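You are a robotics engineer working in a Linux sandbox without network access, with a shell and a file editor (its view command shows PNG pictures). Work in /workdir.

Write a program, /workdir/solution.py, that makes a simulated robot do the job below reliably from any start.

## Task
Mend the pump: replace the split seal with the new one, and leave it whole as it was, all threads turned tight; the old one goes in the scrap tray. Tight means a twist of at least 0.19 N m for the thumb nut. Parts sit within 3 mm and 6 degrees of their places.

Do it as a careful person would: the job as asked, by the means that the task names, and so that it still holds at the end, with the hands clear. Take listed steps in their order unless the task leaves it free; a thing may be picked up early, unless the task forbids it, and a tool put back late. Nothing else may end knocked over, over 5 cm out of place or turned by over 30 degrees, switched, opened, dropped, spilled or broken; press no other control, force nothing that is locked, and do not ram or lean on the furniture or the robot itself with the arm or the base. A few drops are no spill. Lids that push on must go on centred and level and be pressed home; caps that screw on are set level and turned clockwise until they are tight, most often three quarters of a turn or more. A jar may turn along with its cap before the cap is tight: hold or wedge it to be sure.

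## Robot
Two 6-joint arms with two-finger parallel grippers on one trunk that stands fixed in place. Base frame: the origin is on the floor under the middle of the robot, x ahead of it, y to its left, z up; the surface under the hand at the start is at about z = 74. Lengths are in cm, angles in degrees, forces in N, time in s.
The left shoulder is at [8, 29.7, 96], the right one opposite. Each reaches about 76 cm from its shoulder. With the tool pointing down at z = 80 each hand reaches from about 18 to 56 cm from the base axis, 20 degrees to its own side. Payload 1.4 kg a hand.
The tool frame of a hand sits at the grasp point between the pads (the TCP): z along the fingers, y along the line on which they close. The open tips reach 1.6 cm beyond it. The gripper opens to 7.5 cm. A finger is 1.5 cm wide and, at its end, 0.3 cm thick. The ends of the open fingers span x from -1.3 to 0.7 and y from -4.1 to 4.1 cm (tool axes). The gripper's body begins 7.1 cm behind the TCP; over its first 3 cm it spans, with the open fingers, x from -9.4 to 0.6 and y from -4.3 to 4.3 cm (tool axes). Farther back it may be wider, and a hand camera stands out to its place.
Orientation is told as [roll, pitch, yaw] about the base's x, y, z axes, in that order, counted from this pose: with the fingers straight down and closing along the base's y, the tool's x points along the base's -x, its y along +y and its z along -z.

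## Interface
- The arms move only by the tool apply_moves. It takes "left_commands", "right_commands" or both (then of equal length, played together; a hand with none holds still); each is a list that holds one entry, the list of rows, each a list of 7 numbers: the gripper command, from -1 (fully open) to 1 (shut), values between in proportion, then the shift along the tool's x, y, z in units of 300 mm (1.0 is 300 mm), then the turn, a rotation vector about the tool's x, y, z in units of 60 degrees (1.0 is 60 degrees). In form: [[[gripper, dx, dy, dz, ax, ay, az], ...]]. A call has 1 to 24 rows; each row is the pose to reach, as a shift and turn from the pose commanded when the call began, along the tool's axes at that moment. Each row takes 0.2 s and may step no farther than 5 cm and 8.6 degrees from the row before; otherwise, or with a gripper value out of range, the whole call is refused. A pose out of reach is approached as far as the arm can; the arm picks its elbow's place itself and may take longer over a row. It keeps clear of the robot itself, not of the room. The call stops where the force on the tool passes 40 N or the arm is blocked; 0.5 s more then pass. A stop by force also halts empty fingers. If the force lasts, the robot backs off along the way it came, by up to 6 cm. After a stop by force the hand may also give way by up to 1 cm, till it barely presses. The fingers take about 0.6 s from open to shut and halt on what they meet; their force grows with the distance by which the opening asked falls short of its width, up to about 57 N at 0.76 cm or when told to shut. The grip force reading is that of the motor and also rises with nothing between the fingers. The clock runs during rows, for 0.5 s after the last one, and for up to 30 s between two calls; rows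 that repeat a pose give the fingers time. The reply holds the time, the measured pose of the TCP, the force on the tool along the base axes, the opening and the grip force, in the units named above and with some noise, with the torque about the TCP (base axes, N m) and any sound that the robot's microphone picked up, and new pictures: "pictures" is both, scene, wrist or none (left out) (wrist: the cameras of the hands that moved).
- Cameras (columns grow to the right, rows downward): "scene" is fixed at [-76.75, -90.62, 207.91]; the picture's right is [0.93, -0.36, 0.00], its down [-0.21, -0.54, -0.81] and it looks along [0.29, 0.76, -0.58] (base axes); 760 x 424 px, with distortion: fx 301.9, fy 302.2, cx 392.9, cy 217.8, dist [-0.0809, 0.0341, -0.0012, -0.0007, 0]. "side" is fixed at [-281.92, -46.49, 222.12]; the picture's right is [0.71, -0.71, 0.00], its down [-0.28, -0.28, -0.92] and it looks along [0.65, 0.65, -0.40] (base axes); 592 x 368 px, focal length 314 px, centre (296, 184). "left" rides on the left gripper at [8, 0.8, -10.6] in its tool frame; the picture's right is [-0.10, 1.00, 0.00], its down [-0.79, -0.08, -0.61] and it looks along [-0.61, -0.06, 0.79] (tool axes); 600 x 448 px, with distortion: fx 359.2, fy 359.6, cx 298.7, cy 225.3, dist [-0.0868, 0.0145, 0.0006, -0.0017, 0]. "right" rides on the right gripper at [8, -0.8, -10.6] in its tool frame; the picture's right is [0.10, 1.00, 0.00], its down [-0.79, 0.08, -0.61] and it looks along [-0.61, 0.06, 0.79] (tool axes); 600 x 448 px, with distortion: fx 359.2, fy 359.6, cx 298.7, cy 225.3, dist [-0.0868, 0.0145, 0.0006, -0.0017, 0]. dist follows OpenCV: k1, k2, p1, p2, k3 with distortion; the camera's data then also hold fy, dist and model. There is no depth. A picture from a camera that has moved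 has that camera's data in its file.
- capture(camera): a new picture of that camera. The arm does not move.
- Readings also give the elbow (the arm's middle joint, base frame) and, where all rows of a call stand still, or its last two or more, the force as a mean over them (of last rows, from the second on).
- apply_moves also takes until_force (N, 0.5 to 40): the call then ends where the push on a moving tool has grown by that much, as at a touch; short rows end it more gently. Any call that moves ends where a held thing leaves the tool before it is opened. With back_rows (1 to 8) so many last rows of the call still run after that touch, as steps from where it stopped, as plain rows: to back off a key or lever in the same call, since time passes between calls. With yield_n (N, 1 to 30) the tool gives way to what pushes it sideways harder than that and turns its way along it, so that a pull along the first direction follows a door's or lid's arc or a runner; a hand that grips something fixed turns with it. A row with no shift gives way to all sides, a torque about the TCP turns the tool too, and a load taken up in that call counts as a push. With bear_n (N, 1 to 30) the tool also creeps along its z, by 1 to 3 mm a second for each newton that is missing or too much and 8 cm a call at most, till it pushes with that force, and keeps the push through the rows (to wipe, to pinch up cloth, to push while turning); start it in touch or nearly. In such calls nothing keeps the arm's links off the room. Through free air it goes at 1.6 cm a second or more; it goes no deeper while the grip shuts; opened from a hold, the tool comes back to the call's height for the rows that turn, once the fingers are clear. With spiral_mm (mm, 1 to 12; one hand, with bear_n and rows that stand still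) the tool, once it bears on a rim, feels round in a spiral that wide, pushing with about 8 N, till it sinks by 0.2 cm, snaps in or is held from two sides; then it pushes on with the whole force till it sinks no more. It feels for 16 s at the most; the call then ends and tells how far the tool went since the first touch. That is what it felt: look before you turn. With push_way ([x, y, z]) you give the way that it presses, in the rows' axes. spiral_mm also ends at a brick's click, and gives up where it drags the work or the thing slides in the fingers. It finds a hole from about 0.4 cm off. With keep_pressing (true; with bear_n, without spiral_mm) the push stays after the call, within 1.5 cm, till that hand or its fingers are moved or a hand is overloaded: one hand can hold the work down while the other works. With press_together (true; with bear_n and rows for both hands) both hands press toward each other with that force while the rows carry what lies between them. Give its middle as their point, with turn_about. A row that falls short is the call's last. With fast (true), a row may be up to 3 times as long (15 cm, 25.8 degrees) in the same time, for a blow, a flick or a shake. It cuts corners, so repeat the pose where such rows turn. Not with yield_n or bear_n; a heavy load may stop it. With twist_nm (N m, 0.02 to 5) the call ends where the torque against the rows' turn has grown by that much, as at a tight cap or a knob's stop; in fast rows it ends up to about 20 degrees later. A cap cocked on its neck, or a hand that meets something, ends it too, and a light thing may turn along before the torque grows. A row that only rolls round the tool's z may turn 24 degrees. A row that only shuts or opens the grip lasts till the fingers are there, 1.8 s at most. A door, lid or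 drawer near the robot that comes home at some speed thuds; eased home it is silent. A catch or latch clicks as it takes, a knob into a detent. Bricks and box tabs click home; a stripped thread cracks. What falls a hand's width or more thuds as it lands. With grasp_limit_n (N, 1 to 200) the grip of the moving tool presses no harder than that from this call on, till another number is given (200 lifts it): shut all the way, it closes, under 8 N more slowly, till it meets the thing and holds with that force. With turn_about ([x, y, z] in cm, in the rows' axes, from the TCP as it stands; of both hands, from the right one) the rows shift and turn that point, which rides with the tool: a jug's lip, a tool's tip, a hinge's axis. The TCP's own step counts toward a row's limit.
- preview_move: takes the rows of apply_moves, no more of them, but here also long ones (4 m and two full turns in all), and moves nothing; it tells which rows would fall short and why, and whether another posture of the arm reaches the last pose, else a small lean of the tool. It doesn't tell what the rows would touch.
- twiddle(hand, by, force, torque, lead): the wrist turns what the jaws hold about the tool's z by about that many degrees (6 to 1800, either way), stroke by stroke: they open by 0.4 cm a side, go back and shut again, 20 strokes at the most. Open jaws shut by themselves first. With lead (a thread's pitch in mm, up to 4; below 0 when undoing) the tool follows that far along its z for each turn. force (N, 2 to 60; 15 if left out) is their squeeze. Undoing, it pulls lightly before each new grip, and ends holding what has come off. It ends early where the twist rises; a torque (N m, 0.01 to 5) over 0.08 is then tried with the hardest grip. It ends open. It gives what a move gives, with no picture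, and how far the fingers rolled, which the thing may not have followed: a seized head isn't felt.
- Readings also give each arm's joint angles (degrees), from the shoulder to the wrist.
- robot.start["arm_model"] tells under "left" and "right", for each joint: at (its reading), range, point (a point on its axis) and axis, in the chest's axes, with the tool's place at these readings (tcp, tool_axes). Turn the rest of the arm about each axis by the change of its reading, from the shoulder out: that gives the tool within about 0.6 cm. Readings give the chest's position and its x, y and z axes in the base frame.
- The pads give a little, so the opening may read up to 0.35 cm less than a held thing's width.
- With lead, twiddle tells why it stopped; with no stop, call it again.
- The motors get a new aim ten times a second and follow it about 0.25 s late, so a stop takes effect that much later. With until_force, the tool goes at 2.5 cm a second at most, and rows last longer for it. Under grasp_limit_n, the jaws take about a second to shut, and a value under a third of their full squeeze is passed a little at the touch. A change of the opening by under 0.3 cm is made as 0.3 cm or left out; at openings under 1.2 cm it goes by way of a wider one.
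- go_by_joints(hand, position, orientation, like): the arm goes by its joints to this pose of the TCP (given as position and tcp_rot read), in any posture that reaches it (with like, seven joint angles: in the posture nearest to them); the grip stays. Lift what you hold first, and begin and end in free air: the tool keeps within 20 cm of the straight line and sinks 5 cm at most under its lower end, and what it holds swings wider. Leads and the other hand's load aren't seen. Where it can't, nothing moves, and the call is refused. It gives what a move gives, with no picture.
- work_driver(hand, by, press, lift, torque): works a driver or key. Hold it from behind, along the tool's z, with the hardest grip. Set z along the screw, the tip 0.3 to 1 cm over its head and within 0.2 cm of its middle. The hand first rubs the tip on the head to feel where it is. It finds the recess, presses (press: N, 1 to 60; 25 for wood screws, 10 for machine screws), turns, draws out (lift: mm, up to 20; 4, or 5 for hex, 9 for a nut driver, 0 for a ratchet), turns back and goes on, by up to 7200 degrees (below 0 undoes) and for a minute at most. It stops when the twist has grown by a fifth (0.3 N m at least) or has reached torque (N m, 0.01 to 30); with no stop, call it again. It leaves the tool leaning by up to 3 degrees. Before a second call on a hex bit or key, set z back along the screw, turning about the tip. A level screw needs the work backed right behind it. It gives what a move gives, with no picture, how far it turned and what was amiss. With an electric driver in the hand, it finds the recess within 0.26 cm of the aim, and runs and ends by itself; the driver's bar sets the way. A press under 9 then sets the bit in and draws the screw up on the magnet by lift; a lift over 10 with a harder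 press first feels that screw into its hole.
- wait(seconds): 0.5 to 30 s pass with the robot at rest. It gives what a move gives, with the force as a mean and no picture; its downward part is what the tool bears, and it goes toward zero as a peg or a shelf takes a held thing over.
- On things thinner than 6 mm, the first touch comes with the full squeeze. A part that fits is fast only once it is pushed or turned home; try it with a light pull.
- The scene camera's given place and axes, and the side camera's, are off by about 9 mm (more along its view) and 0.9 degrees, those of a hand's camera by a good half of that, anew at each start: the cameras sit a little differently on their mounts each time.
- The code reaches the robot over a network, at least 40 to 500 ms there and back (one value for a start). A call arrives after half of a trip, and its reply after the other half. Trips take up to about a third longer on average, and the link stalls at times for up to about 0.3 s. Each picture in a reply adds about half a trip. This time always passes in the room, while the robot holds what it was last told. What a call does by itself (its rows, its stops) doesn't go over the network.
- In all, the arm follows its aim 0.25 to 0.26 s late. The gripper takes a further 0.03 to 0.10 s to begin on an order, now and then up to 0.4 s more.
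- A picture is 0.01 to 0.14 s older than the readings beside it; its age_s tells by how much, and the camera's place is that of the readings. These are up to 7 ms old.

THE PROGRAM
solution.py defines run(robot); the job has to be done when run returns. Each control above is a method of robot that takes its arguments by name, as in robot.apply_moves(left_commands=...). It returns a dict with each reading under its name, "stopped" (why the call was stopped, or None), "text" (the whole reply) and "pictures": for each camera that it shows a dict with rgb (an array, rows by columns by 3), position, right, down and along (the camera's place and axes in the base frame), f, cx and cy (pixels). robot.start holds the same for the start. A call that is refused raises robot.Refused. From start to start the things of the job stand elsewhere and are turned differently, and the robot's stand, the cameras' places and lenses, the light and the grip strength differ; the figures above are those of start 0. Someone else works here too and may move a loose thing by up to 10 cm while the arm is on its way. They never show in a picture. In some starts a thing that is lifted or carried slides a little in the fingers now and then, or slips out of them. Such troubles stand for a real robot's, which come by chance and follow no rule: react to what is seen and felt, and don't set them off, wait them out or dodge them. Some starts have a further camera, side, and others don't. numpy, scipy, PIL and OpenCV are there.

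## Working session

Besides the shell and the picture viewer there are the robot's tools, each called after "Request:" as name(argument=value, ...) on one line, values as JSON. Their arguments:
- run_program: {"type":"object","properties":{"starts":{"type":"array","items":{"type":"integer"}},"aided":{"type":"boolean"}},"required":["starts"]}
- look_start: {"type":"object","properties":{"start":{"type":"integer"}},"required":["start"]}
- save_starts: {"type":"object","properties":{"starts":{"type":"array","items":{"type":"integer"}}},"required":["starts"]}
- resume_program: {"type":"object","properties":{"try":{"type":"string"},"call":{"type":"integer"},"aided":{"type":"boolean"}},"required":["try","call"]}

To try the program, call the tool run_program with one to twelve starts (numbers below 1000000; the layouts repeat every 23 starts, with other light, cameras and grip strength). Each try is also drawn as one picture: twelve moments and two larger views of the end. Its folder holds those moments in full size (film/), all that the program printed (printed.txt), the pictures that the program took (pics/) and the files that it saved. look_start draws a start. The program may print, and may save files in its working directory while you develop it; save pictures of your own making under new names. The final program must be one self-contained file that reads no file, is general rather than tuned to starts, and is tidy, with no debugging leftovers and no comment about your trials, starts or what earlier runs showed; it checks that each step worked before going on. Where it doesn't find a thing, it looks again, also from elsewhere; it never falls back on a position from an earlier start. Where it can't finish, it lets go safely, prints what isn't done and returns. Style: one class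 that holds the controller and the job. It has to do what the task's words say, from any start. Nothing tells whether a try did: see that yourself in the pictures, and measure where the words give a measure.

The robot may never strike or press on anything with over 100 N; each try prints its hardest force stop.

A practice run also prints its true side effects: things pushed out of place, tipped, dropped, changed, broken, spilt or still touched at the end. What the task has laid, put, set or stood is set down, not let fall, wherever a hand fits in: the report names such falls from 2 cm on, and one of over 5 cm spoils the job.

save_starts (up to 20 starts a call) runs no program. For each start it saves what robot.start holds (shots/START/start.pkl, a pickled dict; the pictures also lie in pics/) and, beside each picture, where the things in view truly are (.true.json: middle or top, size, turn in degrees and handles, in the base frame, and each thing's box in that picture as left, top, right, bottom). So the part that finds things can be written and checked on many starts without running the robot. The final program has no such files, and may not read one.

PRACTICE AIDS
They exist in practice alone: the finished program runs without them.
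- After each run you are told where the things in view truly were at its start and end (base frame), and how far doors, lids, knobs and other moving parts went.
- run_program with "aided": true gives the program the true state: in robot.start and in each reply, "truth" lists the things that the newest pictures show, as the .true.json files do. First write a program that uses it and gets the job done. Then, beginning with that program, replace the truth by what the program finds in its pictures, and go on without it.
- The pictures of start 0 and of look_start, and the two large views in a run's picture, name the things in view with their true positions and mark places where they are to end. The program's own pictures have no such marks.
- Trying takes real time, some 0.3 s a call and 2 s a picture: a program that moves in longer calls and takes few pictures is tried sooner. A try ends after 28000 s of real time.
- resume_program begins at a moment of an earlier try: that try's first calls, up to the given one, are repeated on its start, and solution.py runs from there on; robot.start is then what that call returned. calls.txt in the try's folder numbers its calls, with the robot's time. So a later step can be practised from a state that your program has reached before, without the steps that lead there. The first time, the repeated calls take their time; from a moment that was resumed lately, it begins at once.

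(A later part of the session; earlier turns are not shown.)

```bash
cd /workdir; sed -n 1,310p dev/p2_ctl.py
```

```text
# ---------------------------------------------------------------- the job

WORKPLACE = (41.0, 12.0, 74.8)  # where the search for the pump begins, at the height of the board
OPEN = 7.5
PITCH, THREAD = 0.125, 0.75  # a nut's rise in one turn, and until it is free
TIGHT = 0.38  # N m as read, of which about 0.05 is the wrist's friction
STROKE = 1.8  # how far the piston may rise before the cylinder comes along
SPIGOT_TOP, ROD_TOP = 5.0, 15.4
TILT = 20  # of the fingers from the vertical, so that the gripper's body clears the pump
SEAL_HOLD = 4.85  # the opening that holds a seal and leaves it nearly round
ASKEW = 18  # a seal that leans more than this lies across the spigot and cannot be pressed level
SEAL_TILT, SEAL_Y = 22.5, -0.5  # with this tilt and the pads this far ahead the hand passes both studs
PAD = np.array([-0.1, 0, 0.95])  # the middle of the pads' ends, in the tool frame
TIP = np.array([0.55, 0, 1.58])  # the fingers' lowest corner
TOPPLED = 20  # a part that leans more than this does not stand
STEEPEST = (-35, 42)  # the tilts at which the gripper's body and its camera just clear the board
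ATTEMPTS = 10  # at each step of the job
ELBOW_UP = np.array([0, 30, 90, 50, 90, 0.0])


class Setback(Exception):
    """A step went wrong in a way that another attempt may mend."""


def make_part(name, shape, seat=(0, 0, 0), width=0.0, pad=0.0, spot=(0, 0), weight=0.0, colour=None, place='pump'):
    """A part that is width wide where the pads take it, pad above its foot, and is laid aside near spot.

    Its place is 'pump' (seated), 'loose' (on the pump, not seated), 'hand', 'board', 'tray' or None (unknown).
    """
    return Record(name=name, shape=shape, seat=frame(seat), pose=frame(seat), width=width, pad=pad, spot=spot,
                  weight=weight, colour=colour, place=place)


def waypoint(angles, opening=None, push=0.0):
    """Joint angles, the jaws' opening, and an upward force through the pads (N)."""
    return Record(angles=angles, opening=opening, push=push)


def grasp_at(point, yaw, tilt=TILT):
    return frame(point, attitude(yaw, tilt)) @ frame(-PAD)


class PumpMender:
    """Drives the arms, keeps track of where the hands and the parts are, and mends the pump."""

    def __init__(self, robot):
        self.robot, self.readings = robot, robot.start
        self.arms = {name: self.make_arm(name) for name in ('left', 'right')}
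        self.arm = self.arms['right']
        self.bench, self.jolts, self.examined = frame(WORKPLACE), 0, []
        self.nuts = [make_part(f'{name} nut', NUT, (0, side * STUD_Y, 12.6), 2.6, 1.1, (-9, 24 + 3 * side))
                     for name, side in (('left', 1), ('right', -1))]
        self.yoke = make_part('yoke', YOKE, (0, 0, 11.6), 3.3, 1.0, (1, 17), 0.4)
        self.barrel = make_part('cylinder', BARREL, (0, 0, 4.2), 1.2, 10.1, (-8, 13), 2.8)
        self.old_seal = make_part('old seal', SEAL, (0, 0, 3.2), 5.1, 0.95, (-10, -8), colour='orange')
        self.new_seal = make_part('new seal', SEAL, (0, 0, 3.2), 5.1, 0.95, (-2, -14), colour='blue', place=None)
        self.tray = make_part('scrap tray', TRAY, colour='red', place=None)
        self.parts = [*self.nuts, self.yoke, self.barrel, self.old_seal, self.new_seal, self.tray]

    def make_arm(self, name):
        model, chest = self.readings['arm_model'][name], np.array(self.readings['chest position'])
        axes = np.array(model['axis'])[JOINTS]
        tool = frame(chest + model['tcp'], Rotation.from_matrix(np.transpose(model['tool_axes'])).as_matrix())
        chain = Record(at=np.array(model['at'])[JOINTS], range=np.array(model['range'])[JOINTS], tool=tool,
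                       points=chest + np.array(model['point'])[JOINTS], axes=axes / norm(axes, axis=1)[:, None])
        chain.range[2, 0] = 20  # the elbow is kept bent
        arm = Record(name=name, motors=chain, chain=chain, angles=chain.at, load=np.zeros(6), doubt=np.full(6, 0.2),
                     travel=0.0, sightings=[], opening=OPEN, held=None, grip=None, match=0.0, burden=0.0)
        self.update(arm)
        arm.command = arm.angles
        arm.given_mount = arm.mount = inv(arm.read) @ picture_pose(self.readings['pictures'][name])
        return arm

    # ------------------------------------------------------------ where the hand is

    def update(self, arm):
        """Takes in an arm's newest readings. motors is the robot's own model of it, and chain the corrected one."""
        roll, pitch, yaw = self.readings[f'{arm.name}_tcp_rot']
        read = frame(self.readings[f'{arm.name}_position'], attitude(yaw, -pitch, roll))
        angles, _ = inverse(arm.motors, read, np.array(self.readings[f'{arm.name}_joint angles'])[JOINTS], -20)
        arm.travel += norm(angles - arm.angles)
        arm.read = forward(arm.chain, angles)[0] @ inv(forward(arm.motors, angles)[0]) @ read
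        arm.angles, arm.width = angles, self.readings[f'{arm.name}_gripper_width']

    def set_zeros(self, tool):
        """Corrects the arm's model by the joint errors that best explain how the hand is seen to be turned."""
        arm = self.arm
        sources = forward(arm.chain, arm.angles)[1] @ JOINT_ERRORS
        cov = sources @ sources.T + spread(10, 10, 0.7, 0.5, 0.5, 2.5)
        zeros = JOINT_ERRORS @ sources.T @ np.linalg.solve(cov, gap(self.bench @ tool, arm.read))
        self.note('zeros', zeros)
        arm.chain = Record(**{**vars(arm.chain), 'at': arm.chain.at - zeros})
        self.update(arm)

    def error_sources(self, arm, angles):
        """How each lasting error (bench, joint zeros, camera mount) at its usual size shifts the tool."""
        tool, jacobian = forward(arm.chain, angles)
        return np.hstack([lever(tool[:3, 3] - self.bench[:3, 3]) * (1, 1, 0.5, 0.2, 0.2, 2),
                          jacobian * (0.5, 0.7, 0.7, 2, 2, 2), 0.4 * lever((0, 0, 0), tool[:3, :3])[:, 3:]])

    def error(self, arm, angles):
        """The step from the read to the true tool pose and its covariance, in the base frame.

        It is a regression on the sightings of the pump, in which near postures and recent ones count most.
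        The pump stands loose, so each jolt may have slid it a little, and the bench frame with it.
        """
        older = sorted(arm.sightings[:-2], key=lambda s: norm(s.angles - angles) + 0.01 * (arm.travel - s.travel))
        known = arm.sightings[-2:] + older[:12]
        jolts = np.array([self.jolts, *(s.jolts for s in known)])
        postures = np.array([angles, *(s.angles for s in known)])
        travels = np.array([arm.travel + norm(angles - arm.angles), *(s.travel for s in known)])
        sources = np.vstack([self.error_sources(arm, angles), *(s.sources for s in known)])
        near = np.exp(-0.5 * (norm(postures[:, None] - postures, axis=2) / 25) ** 2)
        recent = np.exp(-np.abs(travels[:, None] - travels) / 8)
        slides = sources[:, [0, 1, 5]] * (0.06, 0.06, 0.3)
        cov = (sources @ sources.T + slides @ slides.T * np.kron(np.minimum.outer(jolts, jolts), np.ones((6, 6)))
               + np.kron(near, spread(0.12, 0.12, 0.12, 0.35, 0.35, 0.35))
               + np.kron(recent, spread(0.05, 0.05, 0.05, 0.15, 0.15, 0.15)))
        if not known:
            return np.zeros(6), cov
        gain = np.linalg.solve(cov[6:, 6:] + block_diag(*(s.noise for s in known)), cov[6:, :6]).T
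        return gain @ np.concatenate([s.step for s in known]), cov[:6, :6] - gain @ cov[6:, :6]

    def tool(self):
        """The true pose of the working hand."""
        return inv(self.bench) @ nudged(self.arm.read, self.error(self.arm, self.arm.angles)[0])

    def pad(self):
        return carry(self.tool(), PAD)

    def held_pose(self):
        return self.tool() @ self.arm.grip

    def aim(self, goal, exact=True):
        """The joint angles that have to be read for the hand to truly be at goal."""
        arm, goal = self.arm, self.bench @ goal
        angles, _ = inverse(arm.chain, goal, ELBOW_UP, 1.5)
        angles, miss = inverse(arm.chain, nudged(goal, -self.error(arm, angles)[0]), angles, 1.5)
        if norm(miss[:3]) > 0.6 and exact or norm(miss[:3]) > 3 or norm(miss[3:]) > (8 if exact else 25):
            raise Setback('a pose is out of reach')
        return angles

    def reaches(self, goal, arm=None):
        arm, goal = arm or self.arm, self.bench @ goal
        angles, miss = inverse(arm.chain, goal, ELBOW_UP, 5)
        if norm(miss) < 10:
            angles, miss = inverse(arm.chain, nudged(goal, -self.error(arm, angles)[0]), angles, 5)
        x, y, _ = carry(goal, [(8, 0, -10.6), (-4.4, 0, -22)]).T  # camera and wrist
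        clear_of_body = all(np.hypot(x, y) > 26) and all((x > 11) | (np.abs(y) > 42))
        return norm(miss) < 0.1 and 28 < angles[2] < 137 and clear_of_body

    def bearing(self, point, arm=None):
        """The heading from an arm's shoulder to a point."""
        x, y = point[:2] - carry(inv(self.bench), (arm or self.arm).chain.points[0])[:2]
        return np.degrees(np.arctan2(y, x))

    # ------------------------------------------------------------ moving

    def follow(self, path, touching=False, **options):
        """Plays a path of waypoints with the working arm and tells whether it got through.

        A joint stays put until its command is a dead band away from it, so the command leads each joint by
        that much the way it is to go. The joints are springs, so a push is made by leading them further.
        """
        arm, longest = self.arm, (14, 25) if options.get('fast') else (4.8, 8.4)
        target = arm.angles + arm.load
        lead, run, rows = np.zeros(6), np.zeros(6), []
        last = start = forward(arm.motors, arm.command)[0]
        for point in path:
            tool, jacobian = forward(arm.chain, point.angles)
            rise = (lever(tool[:3, :3] @ PAD) @ jacobian)[2]
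            arm.load = np.degrees(rise) / 100 * (point.push + arm.burden) / STIFFNESS
            change, target = point.angles + arm.load - target, point.angles + arm.load
            run = np.where(np.abs(change) > 0.02, np.where(run * change > 0, run, 0) + change, run)
            lead = np.clip(lead + 14 * change, -1, 1)
            arm.command = np.clip(target + lead * dead_band(arm.chain, point.angles), *arm.chain.range.T)
            arm.opening = arm.opening if point.opening is None else point.opening
            step = gap(forward(arm.motors, arm.command)[0], last)
            count = 1 + int(max(norm(step[:3]) / longest[0], norm(step[3:]) / longest[1]))
            for _ in range(count):
                last = nudged(last, step / count)
                rows.append((last, arm.opening))
        before = arm.angles
        for first in range(0, len(rows), 24):
            shifts = [(gap(inv(start) @ pose, np.eye(4)), opening) for pose, opening in rows[first:first + 24]]
            if not self.send([[1 - 2 * opening / OPEN, *(shift / (30, 30, 30, 60, 60, 60)).round(6).tolist()]
                              for shift, opening in shifts], options):
                return False
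            start = rows[first:first + 24][-1][0]
        arm.doubt = arm.doubt + 3e-4 * norm(arm.angles - before)
        if not touching:
            self.learn_sag(run)
        return True

    def send(self, rows, options):
        """Makes one call. An early end is a setback, unless the fingers merely came off what they had touched."""
        arm = self.arm
        try:
            self.readings = self.robot.apply_moves(**{f'{arm.name}_commands': [rows]}, pictures='none', **options)
            reason = self.readings['stopped'] or 'out of reach' in self.readings['text'] and 'a pose was out of reach'
        except self.robot.Refused as refusal:
            reason = f'a move was refused: {refusal}'
        self.update(arm)
        if reason:
            arm.command, arm.load, arm.doubt = arm.angles, np.zeros(6), np.ones(6)
            self.jolts += 4
        if arm.held and arm.width < 0.75 * arm.held.width:
            self.lose_held()
        if reason and (arm.held or 'left the tool' not in reason):
            raise Setback(reason)
        return not reason

    def lose_held(self):
        arm, part = self.arm, self.arm.held
        part.pose, part.place, arm.held, arm.burden = self.held_pose(), None, None, 0.0
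        raise Setback(f'the {part.name} slipped out of the fingers')

    def learn_sag(self, run):
        """In free air a joint that has just run far lies a dead band behind its command; the rest is sag."""
        arm = self.arm
        band, sliding = dead_band(arm.chain, arm.angles), np.abs(run) > 1
        slack, gain = arm.command - arm.load - arm.angles, sliding * arm.doubt / (arm.doubt + 0.04)
        slack = slack - gain * (slack - np.sign(run) * band)
        arm.command = arm.angles + arm.load + np.clip(slack, -band - 0.5, band + 0.5)
        arm.doubt = (1 - gain) * arm.doubt

    def move(self, *goals, pace=3.0, touching=False, **how):
        """Goes through the goals in straight lines, by pace cm a row; all but the last may be missed a little."""
        chain, path, angles = self.arm.chain, [], self.arm.angles
        for goal in goals:
            last, end = forward(chain, angles)[0], forward(chain, self.aim(goal, goal is goals[-1]))[0]
            step = 2 * gap(between(last, end, 0.5), last)
            count = 1 + int(max(norm(step[:3]) / pace, norm(step[3:]) / min(7, 5 * pace)))
            for k in range(1, count + 1):
                angles, _ = inverse(chain, between(last, end, k / count), angles, 1.5)
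                path.append(waypoint(angles, **how))
        if not self.follow(path + path[-1:], touching):
            self.move(goals[-1], pace=pace, touching=touching, **how)

    def rise(self, height, pace=1.5, touching=False):
        """Lifts the hand straight up, or as nearly as it reaches."""
        angles = self.aim(raised(self.tool(), height), False)
        read = forward(self.arm.chain, angles)[0]
        self.move(inv(self.bench) @ nudged(read, self.error(self.arm, angles)[0]), pace=pace, touching=touching)

    def press(self, goal, force):
        """Pushes down on what the hand touches at goal."""
        self.follow([waypoint(self.aim(goal), push=-force)] * 3, touching=True)

    def flow(self, point):
        """How each joint shifts a point of the tool and turns the tool, for a degree."""
        tool, jacobian = forward(self.arm.chain, self.arm.angles)
        return lever((0, 0, 0), self.bench[:3, :3].T) @ lever(tool[:3, :3] @ point) @ jacobian

    def by_shoulder(self, rise, point=PAD):
        """Joint angles that raise a point of the tool. One joint alone follows a known arc, whatever its friction."""
        return self.arm.angles + np.eye(6)[1] * rise / self.flow(point)[2, 1]

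    def by_wrist(self, shift, turn=0.0, point=PAD):
        """Joint angles that shift a point of the tool sideways and turn it. The wrist makes the finest steps."""
        return self.arm.angles + np.r_[0, 0, 0, np.linalg.solve(self.flow(point)[[0, 1, 5], 3:], np.r_[shift, turn])]

    def trim(self, angles):
        """Makes a fine step in free air; what the joints miss it by is put down to sag."""
        self.follow([waypoint(angles)] * 2, touching=True)
        self.arm.command = self.arm.command - np.clip(0.5 * (angles - self.arm.angles), -0.3, 0.3)

    def set_jaws(self, opening):
        self.follow([waypoint(self.arm.angles, opening)] * 2, touching=True)

    def travel(self, goal, **how):
        """Goes to a pose over whatever stands in the way. A held part is carried low, so that it cannot fall far."""
        here, arm = self.tool(), self.arm
        step = 2 * gap(between(here, goal, 0.5), here)
        if norm(step[:2]) < 1.2 and norm(step[3:]) < 8:
            return self.move(goal, pace=2, **how)
        legs = 1 + int(max(norm(step[:2]) / 3.6, norm(step[3:]) / 13))
        course = [between(here, goal, share) for share in np.linspace(0, 1, 3 * legs + 1)]
        points = hand_points(max(arm.width, how.get('opening', 0)))
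        if arm.held:
            points = np.vstack([points, carry(arm.grip, rim_points(arm.held.shape))])
            course = [raised(pose, min(here[2, 3], goal[2, 3]) - pose[2, 3]) for pose in course]
        obstacles, heights = BLOCK + self.shapes('pump', 'loose', 'board'), np.array(course)[:, 2, 3]
        rises = np.array([shortfall(carry(pose, points), obstacles, 1.8) for pose in course])
        tops = maximum_filter1d(np.where(rises > 0, heights + rises, 0), 7)
        tops = np.minimum(np.maximum.accumulate(tops), np.maximum.accumulate(tops[::-1])[::-1])
        return self.move(*map(raised, course[::3], np.maximum(tops - heights, 0)[::3]), goal, pace=4, **how)

    def park(self):
        """Lifts the working hand and draws it back to its own side."""
        side = 1 if self.arm.name == 'left' else -1
        self.travel(inv(self.bench) @ frame((27, 37 * side, 99), attitude(0, 10)))

    def use(self, arm):
        if arm is not self.arm:
            self.park()
            self.arm = arm
            self.find_pump()

    # ------------------------------------------------------------ seeing

    def shapes(self, *places, but=None):
        return [solid for part in self.parts if part.place in places and part is not but
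                for solid in placed(part.shape, part.pose)]

    def shape_of(self, part):
        """A part's shape; the jaws narrow a seal along its y."""
        squashed = part is self.arm.held and part.shape is SEAL and self.arm.width < 5.02
```

```bash
cd /workdir; sed -n 311,610p dev/p2_ctl.py
```

```text
        return placed(SEAL, np.diag([1, self.arm.width / 5.2, 1, 1])) if squashed else part.shape

    def held_shape(self):
        return placed(self.shape_of(self.arm.held), self.held_pose()) if self.arm.held else []

    def others(self, part):
        """Everything that may hide a part."""
        held = [] if part is self.arm.held else self.held_shape()
        return BLOCK + self.shapes('pump', 'loose', 'board', but=part) + held

    def snapshot(self):
        """Takes a picture. The first good one with open jaws tells where the camera sits on the hand."""
        arm = self.arm
        view = make_view(self.robot.capture(camera=arm.name)['pictures'][arm.name])
        if arm.mount is arm.given_mount:
            mount, quality = fit_mount(view, arm.given_mount, arm.width)
            arm.mount = mount if quality > 0.7 else arm.mount
        mask_hand(view, arm.mount, arm.width)
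        view.pose = self.tool() @ arm.mount
        return view

    def look(self, at_pump=False):
        """Takes a picture and, where it shows the pump, learns from it where the hand truly is."""
        view = self.snapshot()
        if not at_pump:
            self.register(view)
        if not at_pump or self.register(view, least=60, quality=0.33):
            return view
        self.jolts += 10
        if not self.register(view, 6):
            # Under load the arm bends and the pump tips, which holds for this picture only.
            fit = self.fit_shape(view, BLOCK + self.shapes('pump'), np.eye(4), spread(0.4, 0.4, 0.3, 2, 2, 2),
                                 self.shapes('loose', 'board') + self.held_shape())
            self.note('strained', np.r_[gap(fit.pose, np.eye(4)), fit.quality])
            if fit.count >= 150:
                if fit.quality < 0.35:
                    raise Setback('the pump is not where it was')
                view.pose = inv(fit.pose) @ view.pose
        return view

    def register(self, view, doubt=2, least=150, quality=0.38, guess=None):
        """Fits the pump's model to a picture; with that many edge points and that quality, it is a sighting."""
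        arm, tool = self.arm, self.bench @ (self.tool() if guess is None else guess)
        shape, others = BLOCK + self.shapes('pump'), self.shapes('loose', 'board') + self.held_shape()
        prior = doubt * self.error(arm, arm.angles)[1]
        fit = fit_edges(view, lambda eye: seen_edges(shape, eye, others),
                        lambda step: inv(nudged(tool, step) @ arm.mount) @ self.bench, prior)
        if fit.count < least or fit.quality < quality:
            return False
        noise = inv(inv(fit.cov) - 0.99 * inv(prior))
        step = gap(nudged(tool, noise @ inv(fit.cov) @ fit.step), arm.read)
        arm.sightings.append(Record(angles=arm.angles, travel=arm.travel, jolts=self.jolts, step=step, noise=noise,
                                    sources=self.error_sources(arm, arm.angles)))
        view.pose = self.tool() @ arm.mount
        return True

    def fit_shape(self, view, shape, pose, prior, others=(), face=None):
        """Fits a shape near pose; the fit gets the pose found. face is the colour of a seal's upper face."""
        def trust(step):
            if face is None:
                return 1.0
            points = carry(nudged(pose, step) @ shape[0].at, contour(2.2, 1.0)[:, :3])
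            for solid in others:
                points = points[~hidden(points, view.pose[:3, 3], solid)]
            return min(1.0, colour_share(view, face, points) / 0.8)

        near = placed(others, inv(pose))
        fit = fit_edges(view, lambda eye: seen_edges(shape, eye, near),
                        lambda step: inv(view.pose) @ nudged(pose, step), prior, trust)
        fit.pose = nudged(pose, fit.step)
        return fit

    def fit_part(self, view, part, pose, prior):
        face = part.colour if part.shape is SEAL else None
        return self.fit_shape(view, self.shape_of(part), pose, prior, self.others(part), face)

    def with_stroke(self, rise):
        """How the cylinder hangs below the hand if the held piston has risen that far in it."""
        grip = self.arm.grip
        return grip @ frame((0, 0, carry(inv(grip), PAD)[2] - self.barrel.pad - rise))

    def look_at_held(self, at_pump=False):
        """Looks how the held part sits in the fingers and returns its pose."""
        def fit_near(grip, *sigmas):
            pose = tool @ grip
            about_pads = lever(pose[:3, 3] - carry(tool, PAD), tool[:3, :3])
            return self.fit_part(view, part, pose, about_pads @ spread(*sigmas) @ about_pads.T)

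        view, arm, part = self.look(at_pump), self.arm, self.arm.held
        tool = view.pose @ inv(arm.mount)
        fit = fit_near(arm.grip, 0.12, 0.08, 0.12, 1.5, 2.5, 1.5)
        if part is self.barrel:
            fit = max(fit, *(fit_near(self.with_stroke(rise), 0.12, 0.08, 0.25, 1.5, 2.5, 1.5)
                             for rise in np.linspace(0, STROKE, 4)), key=lambda fit: fit.quality)
        if fit.quality < arm.match - 0.08:
            for turn in (0, -20, 20, -40, 40) if part.shape is SEAL else (0, -15, 15):
                other = fit_near(frame(PAD, rot((0, turn, 0))) @ frame(-PAD) @ arm.grip, 0.5, 0.1, 0.5, 2, 7, 2)
                fit = other if other.quality > fit.quality + 0.06 else fit
        if part.shape is SEAL and fit.quality < 0.2:
            self.lose_held()
        if fit.quality > 0.3:
            arm.grip, arm.match = inv(tool) @ fit.pose, (arm.match + fit.quality) / 2
        self.note('held', np.r_[gap(tool @ arm.grip, np.eye(4)), fit.quality])
        return tool @ arm.grip

    def height_on_pump(self, part, height, doubt=0.25):
        """Looks how high a part sits on its stud or spigot, expecting it at about height. A seal may lie cocked."""
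        def merit(fit):
            sunk = is_seal and carry(fit.pose, contour(2.6, 0)[:, :3])[:, 2].min() < part.seat[2, 3] - 0.2
            return fit.quality - 0.15 * sunk

        view, is_seal = self.look(True), part.shape is SEAL
        guess, prior = frame((*part.seat[:2, 3], height)), spread(0.08, 0.08, doubt, *[2 + 3 * is_seal] * 2, 1)
        guesses = [guess]
        if is_seal:
            guesses += [part.seat, *(raised(guess, rise) @ frame(axes=rot((tilt, 0, 0)))
                                     for rise, tilt in ((0, 10), (0, -10), (-0.6, 0), (-0.6, 10), (-0.6, -10)))]
        fit = max((self.fit_part(view, part, pose, prior) for pose in guesses), key=merit)
        self.note(part.name, np.r_[gap(fit.pose, np.eye(4)), fit.quality])
        if fit.quality > 0.35 + 0.1 * is_seal:
            part.pose = fit.pose if is_seal else raised(guess, fit.step[2])
        else:
            part.place = None
            if not self.spot_on_pump(part, view, 0.42):
                raise Setback(f'the {part.name} is not seen on the pump')
        return part.pose[2, 3]

    def locate(self, part, view, doubt):
        """Looks for a part on the board, about doubt from where it was."""
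        prior = spread(doubt, doubt, min(doubt, 0.4), 0.7, 0.7, 10 * doubt)
        fit = self.fit_part(view, part, part.pose, prior)
        if fit.quality < 0.5:
            poses = [raised(part.pose, rise) for rise in (-doubt, doubt)]
            poses += [part.pose @ frame(axes=rot((0, 0, 90)))] * (part is self.tray)
            fit = max(fit, *(self.fit_part(view, part, pose, prior) for pose in poses), key=lambda fit: fit.quality)
        self.note('locate ' + part.name, np.r_[gap(fit.pose, np.eye(4)), fit.quality, fit.count])
        if fit.quality < (0.38 if lean(part.pose) < TOPPLED else 0.25) or fit.count < 25:
            part.place = None
            raise Setback(f'the {part.name} is not where it was')
        part.pose = nudged(part.pose, gap(fit.pose, part.pose) * (1, 1, 1, 0, 0, 1))

    def views_of(self, point, near=False):
        """Takes pictures of a point from several sides, and then, unless from near by, of the board and the table."""
        def usable(pose):
            return not shortfall(carry(pose, hand_points(OPEN)), obstacles, 1.8) and self.reaches(pose)

        rest = sorted(np.mgrid[-24:9:16, -24:41:16].reshape(2, -1).T, key=lambda other: norm(other - point[:2]))
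        sides = [(point, turn) for turn in (0, -45, 45, -80)]
        sides += [(other, turn) for turn in (0, -50) for other in rest if not near]
        obstacles = BLOCK + self.shapes('pump', 'loose', 'board')
        for target, turn in sides:
            yaw = self.bearing(target) + turn
            poses = (grasp_at((*target[:2], height) - back * height * ahead(yaw), yaw, tilt)
                     for height in ((5, 11, 22) if near else [22])
                     for back, tilt in ((0.5, TILT), (0.77, TILT), (1.05, TILT), (0.1, 0), (-0.23, -12)))
            pose = next(filter(usable, poses), None)
            if pose is not None:
                self.travel(pose, **({} if self.arm.held else {'opening': OPEN}))
                yield self.snapshot()

    def spot_pump(self, view, colour):
        """The hand's pose about the pump, as a picture shows it, or None. At first the hand may be turned far off."""
        camera, shape, best = view.pose, BLOCK + self.shapes('pump'), (0.48, None)
        turns = sorted(product((0, -5, 5, -10, 10, -15, 15), (0, -6, 6)), key=norm)
        for pitch, roll in turns if colour and not self.arm.sightings else turns[:1]:
            view.pose = camera @ frame(axes=rot((pitch, 0, roll)))
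            poses = places_by_colour(view, colour, 3.8, (0, -10, 10)) if colour else \
                places_by_edges(view, shape, (0, -12, 12, -24, 24), [])
            for pose in (pose for pose in poses if norm(pose[:2, 3]) < 45):
                fit = self.fit_shape(view, shape, pose, spread(1, 1, 0.7, 2, 2, 3))
                if fit.count > 250 and fit.quality > best[0]:
                    self.note('pump', np.r_[gap(fit.pose, np.eye(4)), fit.quality, fit.count, pitch, roll])
                    best = (fit.quality, inv(fit.pose) @ view.pose @ inv(self.arm.mount))
            if best[0] > 0.55:
                break
        return best[1]

    def find_pump(self):
        """Looks for the pump and, unless it stands where it stood, sets the bench frame by it."""
        arm, known = self.arm, any(arm.sightings for arm in self.arms.values())
        colour = next((part.colour for part in self.parts if part.colour and part.place == 'pump'), None)
        for count, view in enumerate(self.views_of(np.zeros(2))):
            if arm.mount is arm.given_mount and count < 3:
                continue
            if arm.sightings and self.register(view, 5):
                return
            tool = self.spot_pump(view, colour if count < 5 else None)
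            if tool is None:
                continue
            if not arm.sightings:
                self.set_zeros(tool)
            pump = self.tool() @ inv(tool)
            if arm.sightings or not known or norm(pump[:2, 3]) > 4:
                shift = frame(carry(pump, (0, 0, 4)) * (1, 1, 0), rot((0, 0, yaw_of(pump))))
                self.bench = self.bench @ shift
                for part in self.parts:
                    if part.place not in ('pump', 'loose'):
                        part.pose = inv(shift) @ part.pose
            if self.register(view, guess=tool):
                return
        raise Setback('the pump was not found')

    def find(self, part):
        """Looks for a part, first where it was seen last. What looks like it is checked from other sides."""
        for view in self.views_of(part.pose[:2, 3]):
            self.register(view, 4)
            if self.spot_on_pump(part, view) or self.spot_in_tray(part, view):
                return
            if part.shape is NUT:
                self.examine(part, places_by_contrast(view, self.others(part)))
            elif self.spot_on_board(part, view):
                self.confirm(part, view)
            if part.place:
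                return
        self.examined.clear()
        raise Setback(f'the {part.name} was not found')

    def confirm(self, part, first):
        """Checks from another side that a part lies where a first picture has shown it."""
        for view in islice(self.views_of(part.pose[:2, 3]), 8):
            if norm(view.pose[:3, 3] - first.pose[:3, 3]) > 6:
                self.register(view, 4)
                part.place = 'board'
                with suppress(Setback):
                    return self.locate(part, view, 0.8)
        part.place = None

    def examine(self, nut, points):
        """Looks closely, from up to three sides, whether a nut lies at the first untried point, and which way up."""
        def score(fits):
            heads = np.array([carry(fit.pose, (0, 0, 1)) for fit in fits])
            scatter = norm(heads - heads.mean(0), axis=1).mean()
            return np.mean([fit.quality * min(1, fit.count / 120) for fit in fits]) - 0.12 * scatter

        points = [point for point in points if sum(norm(point - other) < 2.5 for other in self.examined) < 2]
        if not points:
            return
        self.examined.append(points[0])
        table, prior, others = [], spread(0.8, 0.8, 0.4, 1, 1, 10), self.others(nut)
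        for view in self.views_of(points[0], near=True):
            self.register(view, 4)
            fits = [self.fit_shape(view, NUT + NUT_RIMS, frame(points[0]) @ rest, prior, others) for rest in NUT_RESTS]
            self.note('rests', [round(100 * fit.quality) for fit in fits] + [fits[0].count])
            if fits[0].count > 90:
                table.append(fits)
            if len(table) == 3:
                break
        fits = max(zip(*table), key=score, default=None)
        if fits and score(fits) > 0.3:
            pose = max(fits, key=lambda fit: score([fit])).pose
            self.note('examined', np.r_[pose[:3, 3], lean(pose), pose[:2, 2], score(fits)])
            if clearance(pose[None, :3, 3], others) > 0.2:
                nut.pose, nut.place = pose, 'board'

    def spot_in_tray(self, part, view):
        if part is self.old_seal and self.tray.place and self.new_seal.place == 'pump':
            fit = self.fit_part(view, self.tray, self.tray.pose, spread(1, 1, 0.4, 0.7, 0.7, 5))
            inside = carry(fit.pose, np.mgrid[-4:4:17j, -4:4:17j, 1.4:2].reshape(3, -1).T)
            self.note('in tray', [fit.quality, fit.count, colour_share(view, part.colour, inside)])
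            if fit.quality > 0.38 and fit.count > 60 and colour_share(view, part.colour, inside) > 0.05:
                part.place = 'tray'
        return part.place is not None

    def spot_on_board(self, part, view):
        others = self.others(part)
        yaws = range(0, 180, 12) if part is self.yoke else (0, 30, 60, 90, 120, 150) if part is self.tray else [0]
        poses = places_by_colour(view, part.colour, part.shape[0].ends[1] / 2, yaws) if part.colour else \
            places_by_edges(view, part.shape, yaws, others)
        fits = [self.fit_part(view, part, pose, spread(0.8, 0.8, 0.5, 1, 1, 8)) for pose in poses
                if np.all((TABLE[0] < pose[:2, 3]) & (pose[:2, 3] < TABLE[1]))
                and clearance(pose[None, :3, 3], others) > 0.8]
        best = max((fit for fit in fits if fit.count > 50), key=lambda fit: fit.quality, default=None)
        self.note('spot ' + part.name, np.r_[gap(best.pose, np.eye(4)), best.quality, best.count] if best else [])
        if best and best.quality > 0.48:
            part.pose, part.place = frame(best.pose[:3, 3], rot((0, 0, yaw_of(best.pose)))), 'board'
        return part.place is not None

    def spot_on_pump(self, part, view, least=0.5):
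        """Looks whether a lost part has dropped onto its stud or spigot; a seal may lie askew across the spigot."""
        near = part.shape is SEAL or norm(part.pose[:2, 3] - part.seat[:2, 3]) < 4
        if part is self.tray or not near or part is self.new_seal and self.old_seal.place in ('pump', 'loose'):
            return False
        fits = [self.fit_part(view, part, raised(part.seat, rise), spread(0.1, 0.1, 0.4, 3, 3, 1))
                for rise in (0, 0.8, 1.6, 2.4)]
        if part.shape is SEAL:
            poses = [frame(aside * ahead(yaw) + (0, 0, 4.9), rot(tilt * ahead(yaw + 90))) @ frame((0, 0, -0.5))
                     for aside, tilt in ((0.2, 20), (0.7, 29), (1.2, 29)) for yaw in range(0, 360, 45)]
            poses += [part.pose] * bool(norm(part.pose[:3, 3] - (0, 0, 4.4)) < 2)
            fits += [self.fit_part(view, part, pose, spread(0.3, 0.3, 0.3, 6, 6, 1)) for pose in poses]
        best = max(fits, key=lambda fit: fit.quality * (fit.count > 60))
        self.note('on pump ' + part.name, np.r_[gap(best.pose, np.eye(4)), best.quality, best.count])
        if best.quality > least and best.count > 60:
            part.pose, part.place = best.pose, 'loose'
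        return part.place is not None
```

```bash
cd /workdir; sed -n 1,340p dev/p3_job.py
```

```text
    def note(self, tag, values):
        pass

    # ------------------------------------------------------------ taking from the board and setting down

    def grasp_for(self, part, pose, yaw, tilt):
        """The pose that takes a part: a seal so that it fits between the studs, the yoke so that it hides little."""
        forward_by = 0.3 if part.shape is SEAL else -0.5 if part is self.yoke else 0
        higher_by = 0.55 if lean(pose) > 135 else 0
        return grasp_at(carry(pose, (0, 0, part.pad)) + forward_by * ahead(yaw) + (0, 0, higher_by), yaw, tilt)

    def approach_for(self, part, pose, arm, tilt, margin=0.1):
        """The heading from which an arm best gets at a part that stands at pose, or None."""
        if part is self.yoke:
            yaws = yaw_of(pose) + np.array([-90, 90])
        elif TOPPLED < lean(pose) < 135:  # along a lying nut, best so that tilting the hand the other way raises it
            headward = np.degrees(np.arctan2(pose[1, 2], pose[0, 2]))
            yaws = (headward + np.array([0, 180] if tilt > 0 else [180])) % 360 - 180
        else:
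            usual = self.bearing(pose[:2, 3], arm) if part.shape is SEAL else 0
            yaws = usual + np.array(sorted(range(-105, 106, 15), key=abs))
        obstacles, best = BLOCK + self.shapes('pump', 'loose', 'board', but=part), (margin, None)
        for yaw in yaws:
            goal = self.grasp_for(part, pose, yaw, tilt)
            points = np.vstack([carry(goal, hand_points(min(OPEN, part.width + 2.2))),
                                carry(pose, rim_points(part.shape))[:None if margin > 1 else 0]])
            room = min(2.0, clearance(points, obstacles), (BOARD[0] - points[:, 0] + 0.7 * points[:, 2]).min())
            if room > best[0] and self.reaches(goal, arm) and self.reaches(raised(goal, 3), arm):
                best = (room + 0.1, yaw)
        return best[1]

    def clamp(self, part, force, opening, tolerance=0.6):
        """Shuts the jaws toward an opening and checks that they have met a part."""
        self.follow([waypoint(self.arm.angles, opening)] * 7, touching=True, grasp_limit_n=force)
        if abs(self.arm.width - part.width) > tolerance:
            self.set_jaws(min(OPEN, part.width + 1.5))
            raise Setback(f'the {part.name} was not gripped')

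    def grip(self, part):
        """Grips a part. The jaws may overshoot and squash a seal oval; then they take it anew."""
        opening = max(0, part.width - 1.5)
        if part.shape is SEAL:
            opening = SEAL_HOLD - 0.35 * (part is self.old_seal)  # being split, the old one is softer
        for count in range(4):
            if count:
                self.set_jaws(6.0)
            self.clamp(part, 40 if part is self.barrel else 30, opening, 1.2 if part.shape is SEAL else 0.6)
            if self.arm.width > opening - 0.08 or part is self.old_seal:
                break
        self.hold(part)

    def hold(self, part):
        arm = self.arm
        if part is not self.yoke:
            x, y = np.cross(self.tool()[:3, 1], part.pose[:3, 2]) @ part.pose[:3, :2]
            part.pose = part.pose @ frame(axes=rot((0, 0, np.degrees(np.arctan2(y, x)))))
        arm.held, arm.grip, part.place = part, inv(self.tool()) @ part.pose, 'hand'
        arm.grip[1, 3] -= (arm.grip @ (0, 0, part.pad, 1))[1]
        arm.burden, arm.match = part.weight, 0.65
        self.examined.clear()

    def release(self, place, opening):
        arm, part = self.arm, self.arm.held
        part.pose, part.place, arm.held, arm.burden = self.held_pose(), place, None, 0.0
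        eased = self.by_shoulder(0.05)
        self.follow([waypoint(eased)] * 2 + [waypoint(eased, opening)] * 3, touching=True)

    def pick(self, part, yaw, tilt):
        """Takes a part from the board."""
        self.travel(raised(self.grasp_for(part, part.pose, yaw, tilt), 3), opening=min(OPEN, part.width + 2.2))
        self.locate(part, self.look(), 0.8)
        for height in (1.5, 0, 0, 0):
            if part is self.yoke:
                yaw += (yaw_of(part.pose) - yaw) % 180 - 90
            self.move(raised(self.grasp_for(part, part.pose, yaw, tilt), height), pace=1.2, touching=not height)
            self.locate(part, self.look(), 0.3 if height else 0.15)
            miss = gap(self.grasp_for(part, part.pose, yaw, tilt), self.tool())[:3]
            self.note('pick', miss)
            if not height and abs(miss @ ahead(yaw)) < 0.2 and norm(miss) < 0.4 and miss[2] > -0.25:
                break
        part.place = None
        self.grip(part)
        self.rise(2.5 + STROKE * (part is self.barrel), 1.0, touching=True)
        self.look_at_held()

    def holding_tilt(self):
        """The hand's tilt that brings the held part nearest to upright."""
        x, _, z = self.arm.grip[:3, 2]
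        return np.clip(np.degrees(np.arctan2(-x, -z)), *(STEEPEST if self.arm.held.shape is NUT else (5, 40)))

    def upright(self, foot, yaw):
        """The tool pose that holds the part as upright as the hand can, with its foot at a point, heading yaw."""
        grip = self.arm.grip
        roll = np.clip(np.degrees(np.arcsin(grip[1, 2])), -10, 10)
        axes = rot(roll * ahead(yaw)) @ attitude(yaw, self.holding_tilt())
        if self.arm.held is self.yoke:
            axes = rot((0, 0, (yaw - yaw_of(axes @ grip[:3, :3])) % 180 - 90)) @ axes
        return frame(foot - axes @ grip[:3, 3], axes)

    def free_spot(self, part):
        """The clear place nearest to a part's usual one, and the heading from which to set it down there."""
        arm, tilt = self.arm, self.holding_tilt()
        taker, taker_tilt = (self.arms['right'], 30) if part is self.old_seal else (self.arms['left'], TILT)
        usual = np.add(part.spot, (0.6 * (49 - self.bench[0, 3]), 0))  # further out where the pump is near the robot
        spots = usual + np.mgrid[-20:21:2, -20:21:2].reshape(2, -1).T
        for spot in sorted(spots[(np.abs(spots) < BOARD - 4).all(1)], key=lambda spot: norm(spot - usual)):
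            pose = frame((*spot, 0))
            yaw = self.approach_for(part, pose, arm, tilt, 1.5)
            if yaw is not None and self.approach_for(part, pose, taker, taker_tilt, 1.5) is not None:
                return pose[:3, 3], yaw
        raise Setback(f'there is no room for the {part.name}')

    def set_down(self, foot, yaw, place, opening):
        """Lowers the held part from above the point foot until it stands, and lets go."""
        part, level = self.arm.held, foot[2]
        points = np.vstack([hand_points(self.arm.width), carry(self.arm.grip, rim_points(part.shape))])
        foot = foot + (0, 0, max(0, level - 0.1 - carry(self.upright(foot, yaw), points)[:, 2].min()))
        self.move(self.upright(foot + (0, 0, 0.8), yaw), pace=1.2)
        if part is self.barrel:
            self.move(self.upright(foot, yaw), pace=0.5, touching=True)
            self.arm.burden, self.arm.grip = 0.0, self.with_stroke(0)
            for force in (0, 1, 2, 3):
                if self.held_pose()[2, 3] > 0.5:
                    self.move(self.upright(foot, yaw), pace=0.5, touching=True, push=-force)
        for depth in (0.4, 0.9, 1.4):
            goal = self.upright(foot - (0, 0, depth), yaw)
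            self.move(goal, pace=0.5, touching=True)
            if self.tool()[2, 3] > goal[2, 3] + 0.25:
                break
        self.release(place if lean(self.held_pose()) < TOPPLED else None, opening)
        part.pose = frame((*part.pose[:2, 3], level), rot((0, 0, yaw_of(part.pose))))
        self.rise(4, 2)

    def set_aside(self):
        part = self.arm.held
        foot, yaw = self.free_spot(part)
        self.travel(self.upright(foot + (0, 0, 3.2), yaw))
        self.look_at_held()
        self.set_down(foot, yaw, 'board', min(OPEN, part.width + 1.6))
        if part.place:
            self.locate(part, self.look(), 0.4)

    def fetch(self, part, arm):
        """Takes a part from the board, best with the given arm, else in any way so that it can be moved nearer."""
        other = self.arms['left' if arm.name == 'right' else 'right']
        tilts = (TILT, 30, 38, 10) if arm.name == 'left' else (30, 38, TILT, 10)
        if lean(part.pose) > TOPPLED:  # the hand rights a toppled nut by tilting from one extreme to the other
            tilts = (STEEPEST[0], -25, STEEPEST[1], 30, TILT, 10)
        for taker, tilt in [(taker, tilt) for taker in (arm, other) for tilt in tilts]:
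            if self.approach_for(part, part.pose, taker, tilt) is not None:
                self.use(taker)
                yaw = self.approach_for(part, part.pose, taker, tilt)
                if yaw is not None:
                    return self.pick(part, yaw, tilt)
        part.place = None
        raise Setback(f'the {part.name} cannot be reached')

    def scrap(self):
        """Sets the held seal down in the scrap tray."""
        tray = self.tray
        for height, doubt in ((6, 1.0), (4, 0.3)):
            if tray.place is None:
                self.find(tray)
            yaw = self.bearing(tray.pose[:2, 3])
            self.travel(self.upright(tray.pose[:3, 3] + (0, 0, height), yaw))
            self.locate(tray, self.look(), doubt)
        self.look_at_held()
        self.set_down(tray.pose[:3, 3] + (0, 0, 0.4), yaw, None, 6.0)
        self.find(self.old_seal)

    # ------------------------------------------------------------ working on the pump

    def reach_onto(self, point, yaw, tilt, opening, heights):
        """Lowers the open hand to a point of the pump, looking on the way."""
        for height in heights:
            goal = grasp_at(np.add(point, (0, 0, height)), yaw, tilt)
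            if height == heights[0]:
                self.travel(goal, opening=opening)
            else:
                self.move(goal, pace=1.2, touching=not height)
            self.look(True)

    def line_up(self, mouth):
        """Steers the held part until its foot would land on the point mouth if the shoulder lowered it."""
        arm = self.arm
        for count in range(8):
            pose = self.look_at_held(True)
            arc = self.flow(arm.grip[:3, 3])[:3, 1]
            miss = (mouth - pose[:3, 3] - arc / arc[2] * (mouth[2] - pose[2, 3]))[:2]
            turn = -yaw_of(pose) if arm.held is self.yoke else 0.0
            self.note('line', np.r_[miss, turn, pose[2, 3] - mouth[2]])
            if norm(miss) + 0.06 * abs(turn) < 0.08 + 0.01 * count:
                return
            angles = self.by_wrist(0.8 * miss, 0.8 * turn, arm.grip[:3, 3])
            if pose[2, 3] < mouth[2] + 0.25:
                angles = self.by_shoulder(mouth[2] + 0.6 - pose[2, 3], arm.grip[:3, 3])
            self.trim(angles)

    def lower_to(self, height, push=0.0):
        """Lowers the held part's foot by the shoulder alone."""
        rise = height - self.held_pose()[2, 3]
        count = 1 + int(abs(rise) / 0.3)
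        path = [waypoint(self.by_shoulder(rise * (k + 1) / count, self.arm.grip[:3, 3]), push=-push)
                for k in range(count)]
        self.follow(path + path[-1:], touching=True)

    def start_onto(self, mouth, yaw, depth, coax=None):
        """Gets the held part onto the stud or spigot that ends at mouth, at least depth down it."""
        allowance = np.zeros(3)
        for count, offset in enumerate((0, 0, 0.15, -0.15, 0)):
            self.check_hold()
            self.move(self.upright(mouth + (0, 0, 0.9), yaw), pace=1, touching=count > 0)
            target = mouth + offset * ahead(yaw)
            self.line_up(target + allowance)
            for attempt in range(3):
                if attempt < 2 or coax is None:
                    self.lower_to(mouth[2] - depth - 0.2 - 0.3 * attempt)
                else:
                    coax()
                pose = self.look_at_held(True)
                if not attempt:
                    allowance[:2] += np.clip(0.7 * (target - pose[:3, 3])[:2], -0.12, 0.12)
                if norm(pose[:2, 3] - mouth[:2]) > 0.5 or lean(pose) > 13:
                    break
                if pose[2, 3] < mouth[2] - depth:
                    return
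            self.lower_to(mouth[2] + 0.9)
        raise Setback(f'the {self.arm.held.name} does not go on')

    def sits_well(self):
        """Whether the held part sits in the fingers as the work on the pump needs it."""
        part, tilt, pad = self.arm.held, self.holding_tilt(), carry(inv(self.arm.grip), PAD)
        self.note('sits', np.r_[tilt, pad])
        if part.shape is SEAL:
            return 14 < tilt < 25 and -0.3 < pad[0] < 0.8 and 0.5 < pad[2] < 1.42 and self.arm.width > 4.55
        centred = norm(pad[:2]) < (1.3 if part is self.yoke else 0.8)
        return 12 < tilt < 28 and centred and (part is self.barrel or abs(pad[2] - part.pad) < 0.6)

    def check_hold(self):
        if not self.sits_well():
            raise Setback(f'the {self.arm.held.name} has shifted in the fingers')

    # ------------------------------------------------------------ the nuts

    def swing(self, centre):
        """The headings between which the hand can turn about an upright axis."""
        ends = []
        for side in (-10, 10):
            yaw = -20
            while abs(yaw + 20) < 100 and all(self.reaches(grasp_at(centre + (0, 0, z), yaw + side)) for z in (0, 2)):
                yaw += side
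            ends.append(yaw)
        if ends[1] - ends[0] < 40:
            raise Setback('a nut is out of reach')
        return ends

    def arc(self, centre, start, end, pace, push=0.0):
        """Waypoints that turn the hand about an upright axis, by pace degrees a row."""
        yaws = np.linspace(start, end, 1 + int(np.ceil(abs(end - start) / pace)))[1:]
        return [waypoint(self.aim(grasp_at(centre, yaw)), push=push) for yaw in yaws]

    def stroke(self, centre, start, end, force, push):
        """Opens the jaws, goes round the nut at centre to the heading start, grips it and turns it to end."""
        path = [waypoint(self.arm.angles), waypoint(self.arm.angles, 3.8)]
        path += self.arc(centre, heading(self.tool()), start, 23)
        path += [path[-1], waypoint(path[-1].angles, 1.8), *self.arc(centre, start, end, 20, push)]
        self.follow(path, touching=True, fast=True, grasp_limit_n=force)

    def reach_nut(self, nut):
        """Brings the open jaws round a nut; returns the headings between which they can turn it."""
        centre = carry(nut.pose, (0, 0, nut.pad))
        low, high = self.swing(centre)
        if norm(self.pad() - centre) > 0.8:
            self.reach_onto(centre, np.clip(0, low, high), TILT, 3.8, (3, 0))
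        return low, high

    def unscrew(self, nut):
        seated = nut.seat[2, 3]
        low, high = self.swing(carry(nut.seat, (0, 0, nut.pad)))
        for yaw in (high, (low + high) / 2, low):
            self.travel(grasp_at(carry(nut.pose, (0, 0, nut.pad + 2)), yaw), opening=3.8)
            self.look(True)
        self.move(grasp_at(carry(nut.pose, (0, 0, nut.pad)), low + 5), pace=1)
        nut.place = 'loose'
        height = self.height_on_pump(nut, nut.pose[2, 3])
        for _ in range(int(12 * 360 / (high - low))):
            centre = (*nut.seat[:2, 3], min(height, seated + THREAD) + nut.pad)
            stiff = height < seated + 0.12
            self.stroke(centre, low, high, 45 if stiff else 25, -3 if stiff else 3.5)
            self.jolts += stiff
            lifted = self.pad()[2] - nut.pad
            if lifted > STUD_TOP - 0.2 and self.arm.width > 2.2:
                nut.pose = frame(self.pad() - (0, 0, nut.pad))
            else:
                height = self.height_on_pump(nut, max(height + PITCH * (high - low) / 360, lifted - 0.2), 0.3)
            if nut.pose[2, 3] > seated + THREAD + 0.3:
                self.hold(nut)
                self.rise(2.5, 1.2, touching=True)
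                if self.look_at_held(True)[2, 3] > STUD_TOP + 0.6:
                    return
                self.release('loose', 3.8)
                height = self.height_on_pump(nut, seated + THREAD)
        raise Setback(f'the {nut.name} does not come off')

    def start_nut(self, nut):
        def coax():
            now = heading(self.tool())
            self.follow([waypoint(self.aim(self.upright(mouth - (0, 0, 0.4), turned)), push=-2)
                         for turned in np.linspace(now, now - 50, 8)], touching=True)

        mouth = np.array([*nut.seat[:2, 3], STUD_TOP])
        low, high = self.swing(mouth)
        yaw = min(max(0, low + 50), high)
        self.travel(self.upright(mouth + (0, 0, 2.5), yaw))
        self.look_at_held(True)
        self.start_onto(mouth - 0.09 * ahead(yaw), yaw, 0.35, coax)  # a held nut looks a little nearer than it is
        self.follow(self.arc(mouth + (0, 0, nut.pad - 0.6), heading(self.tool()), low, 20, -2), True, fast=True)
        self.release('loose', 3.8)
        self.height_on_pump(nut, STUD_TOP - 0.7)

    def run_down(self, nut):
        """Turns a nut down until it just meets the yoke. Further alone, it would tip the yoke."""
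        low, high = self.reach_nut(nut)
        height = self.height_on_pump(nut, nut.pose[2, 3])
        for count in range(int(14 * 360 / (high - low))):
            if height < nut.seat[2, 3] + 0.04:
                break
            turn = min(high - low, (height - nut.seat[2, 3]) / PITCH * 360)
            self.stroke((*nut.seat[:2, 3], height + nut.pad - 0.05), high, high - turn, 15, -2)
            before, height = height, self.height_on_pump(nut, height - PITCH * turn / 360)
            if height < nut.seat[2, 3] + 0.15 and height > before - 0.01:
                break
        else:
            raise Setback(f'the {nut.name} does not run down')
        nut.place, nut.pose = 'pump', nut.seat
        self.set_jaws(3.8)
        self.rise(2.5)

    def tighten(self, nut):
```

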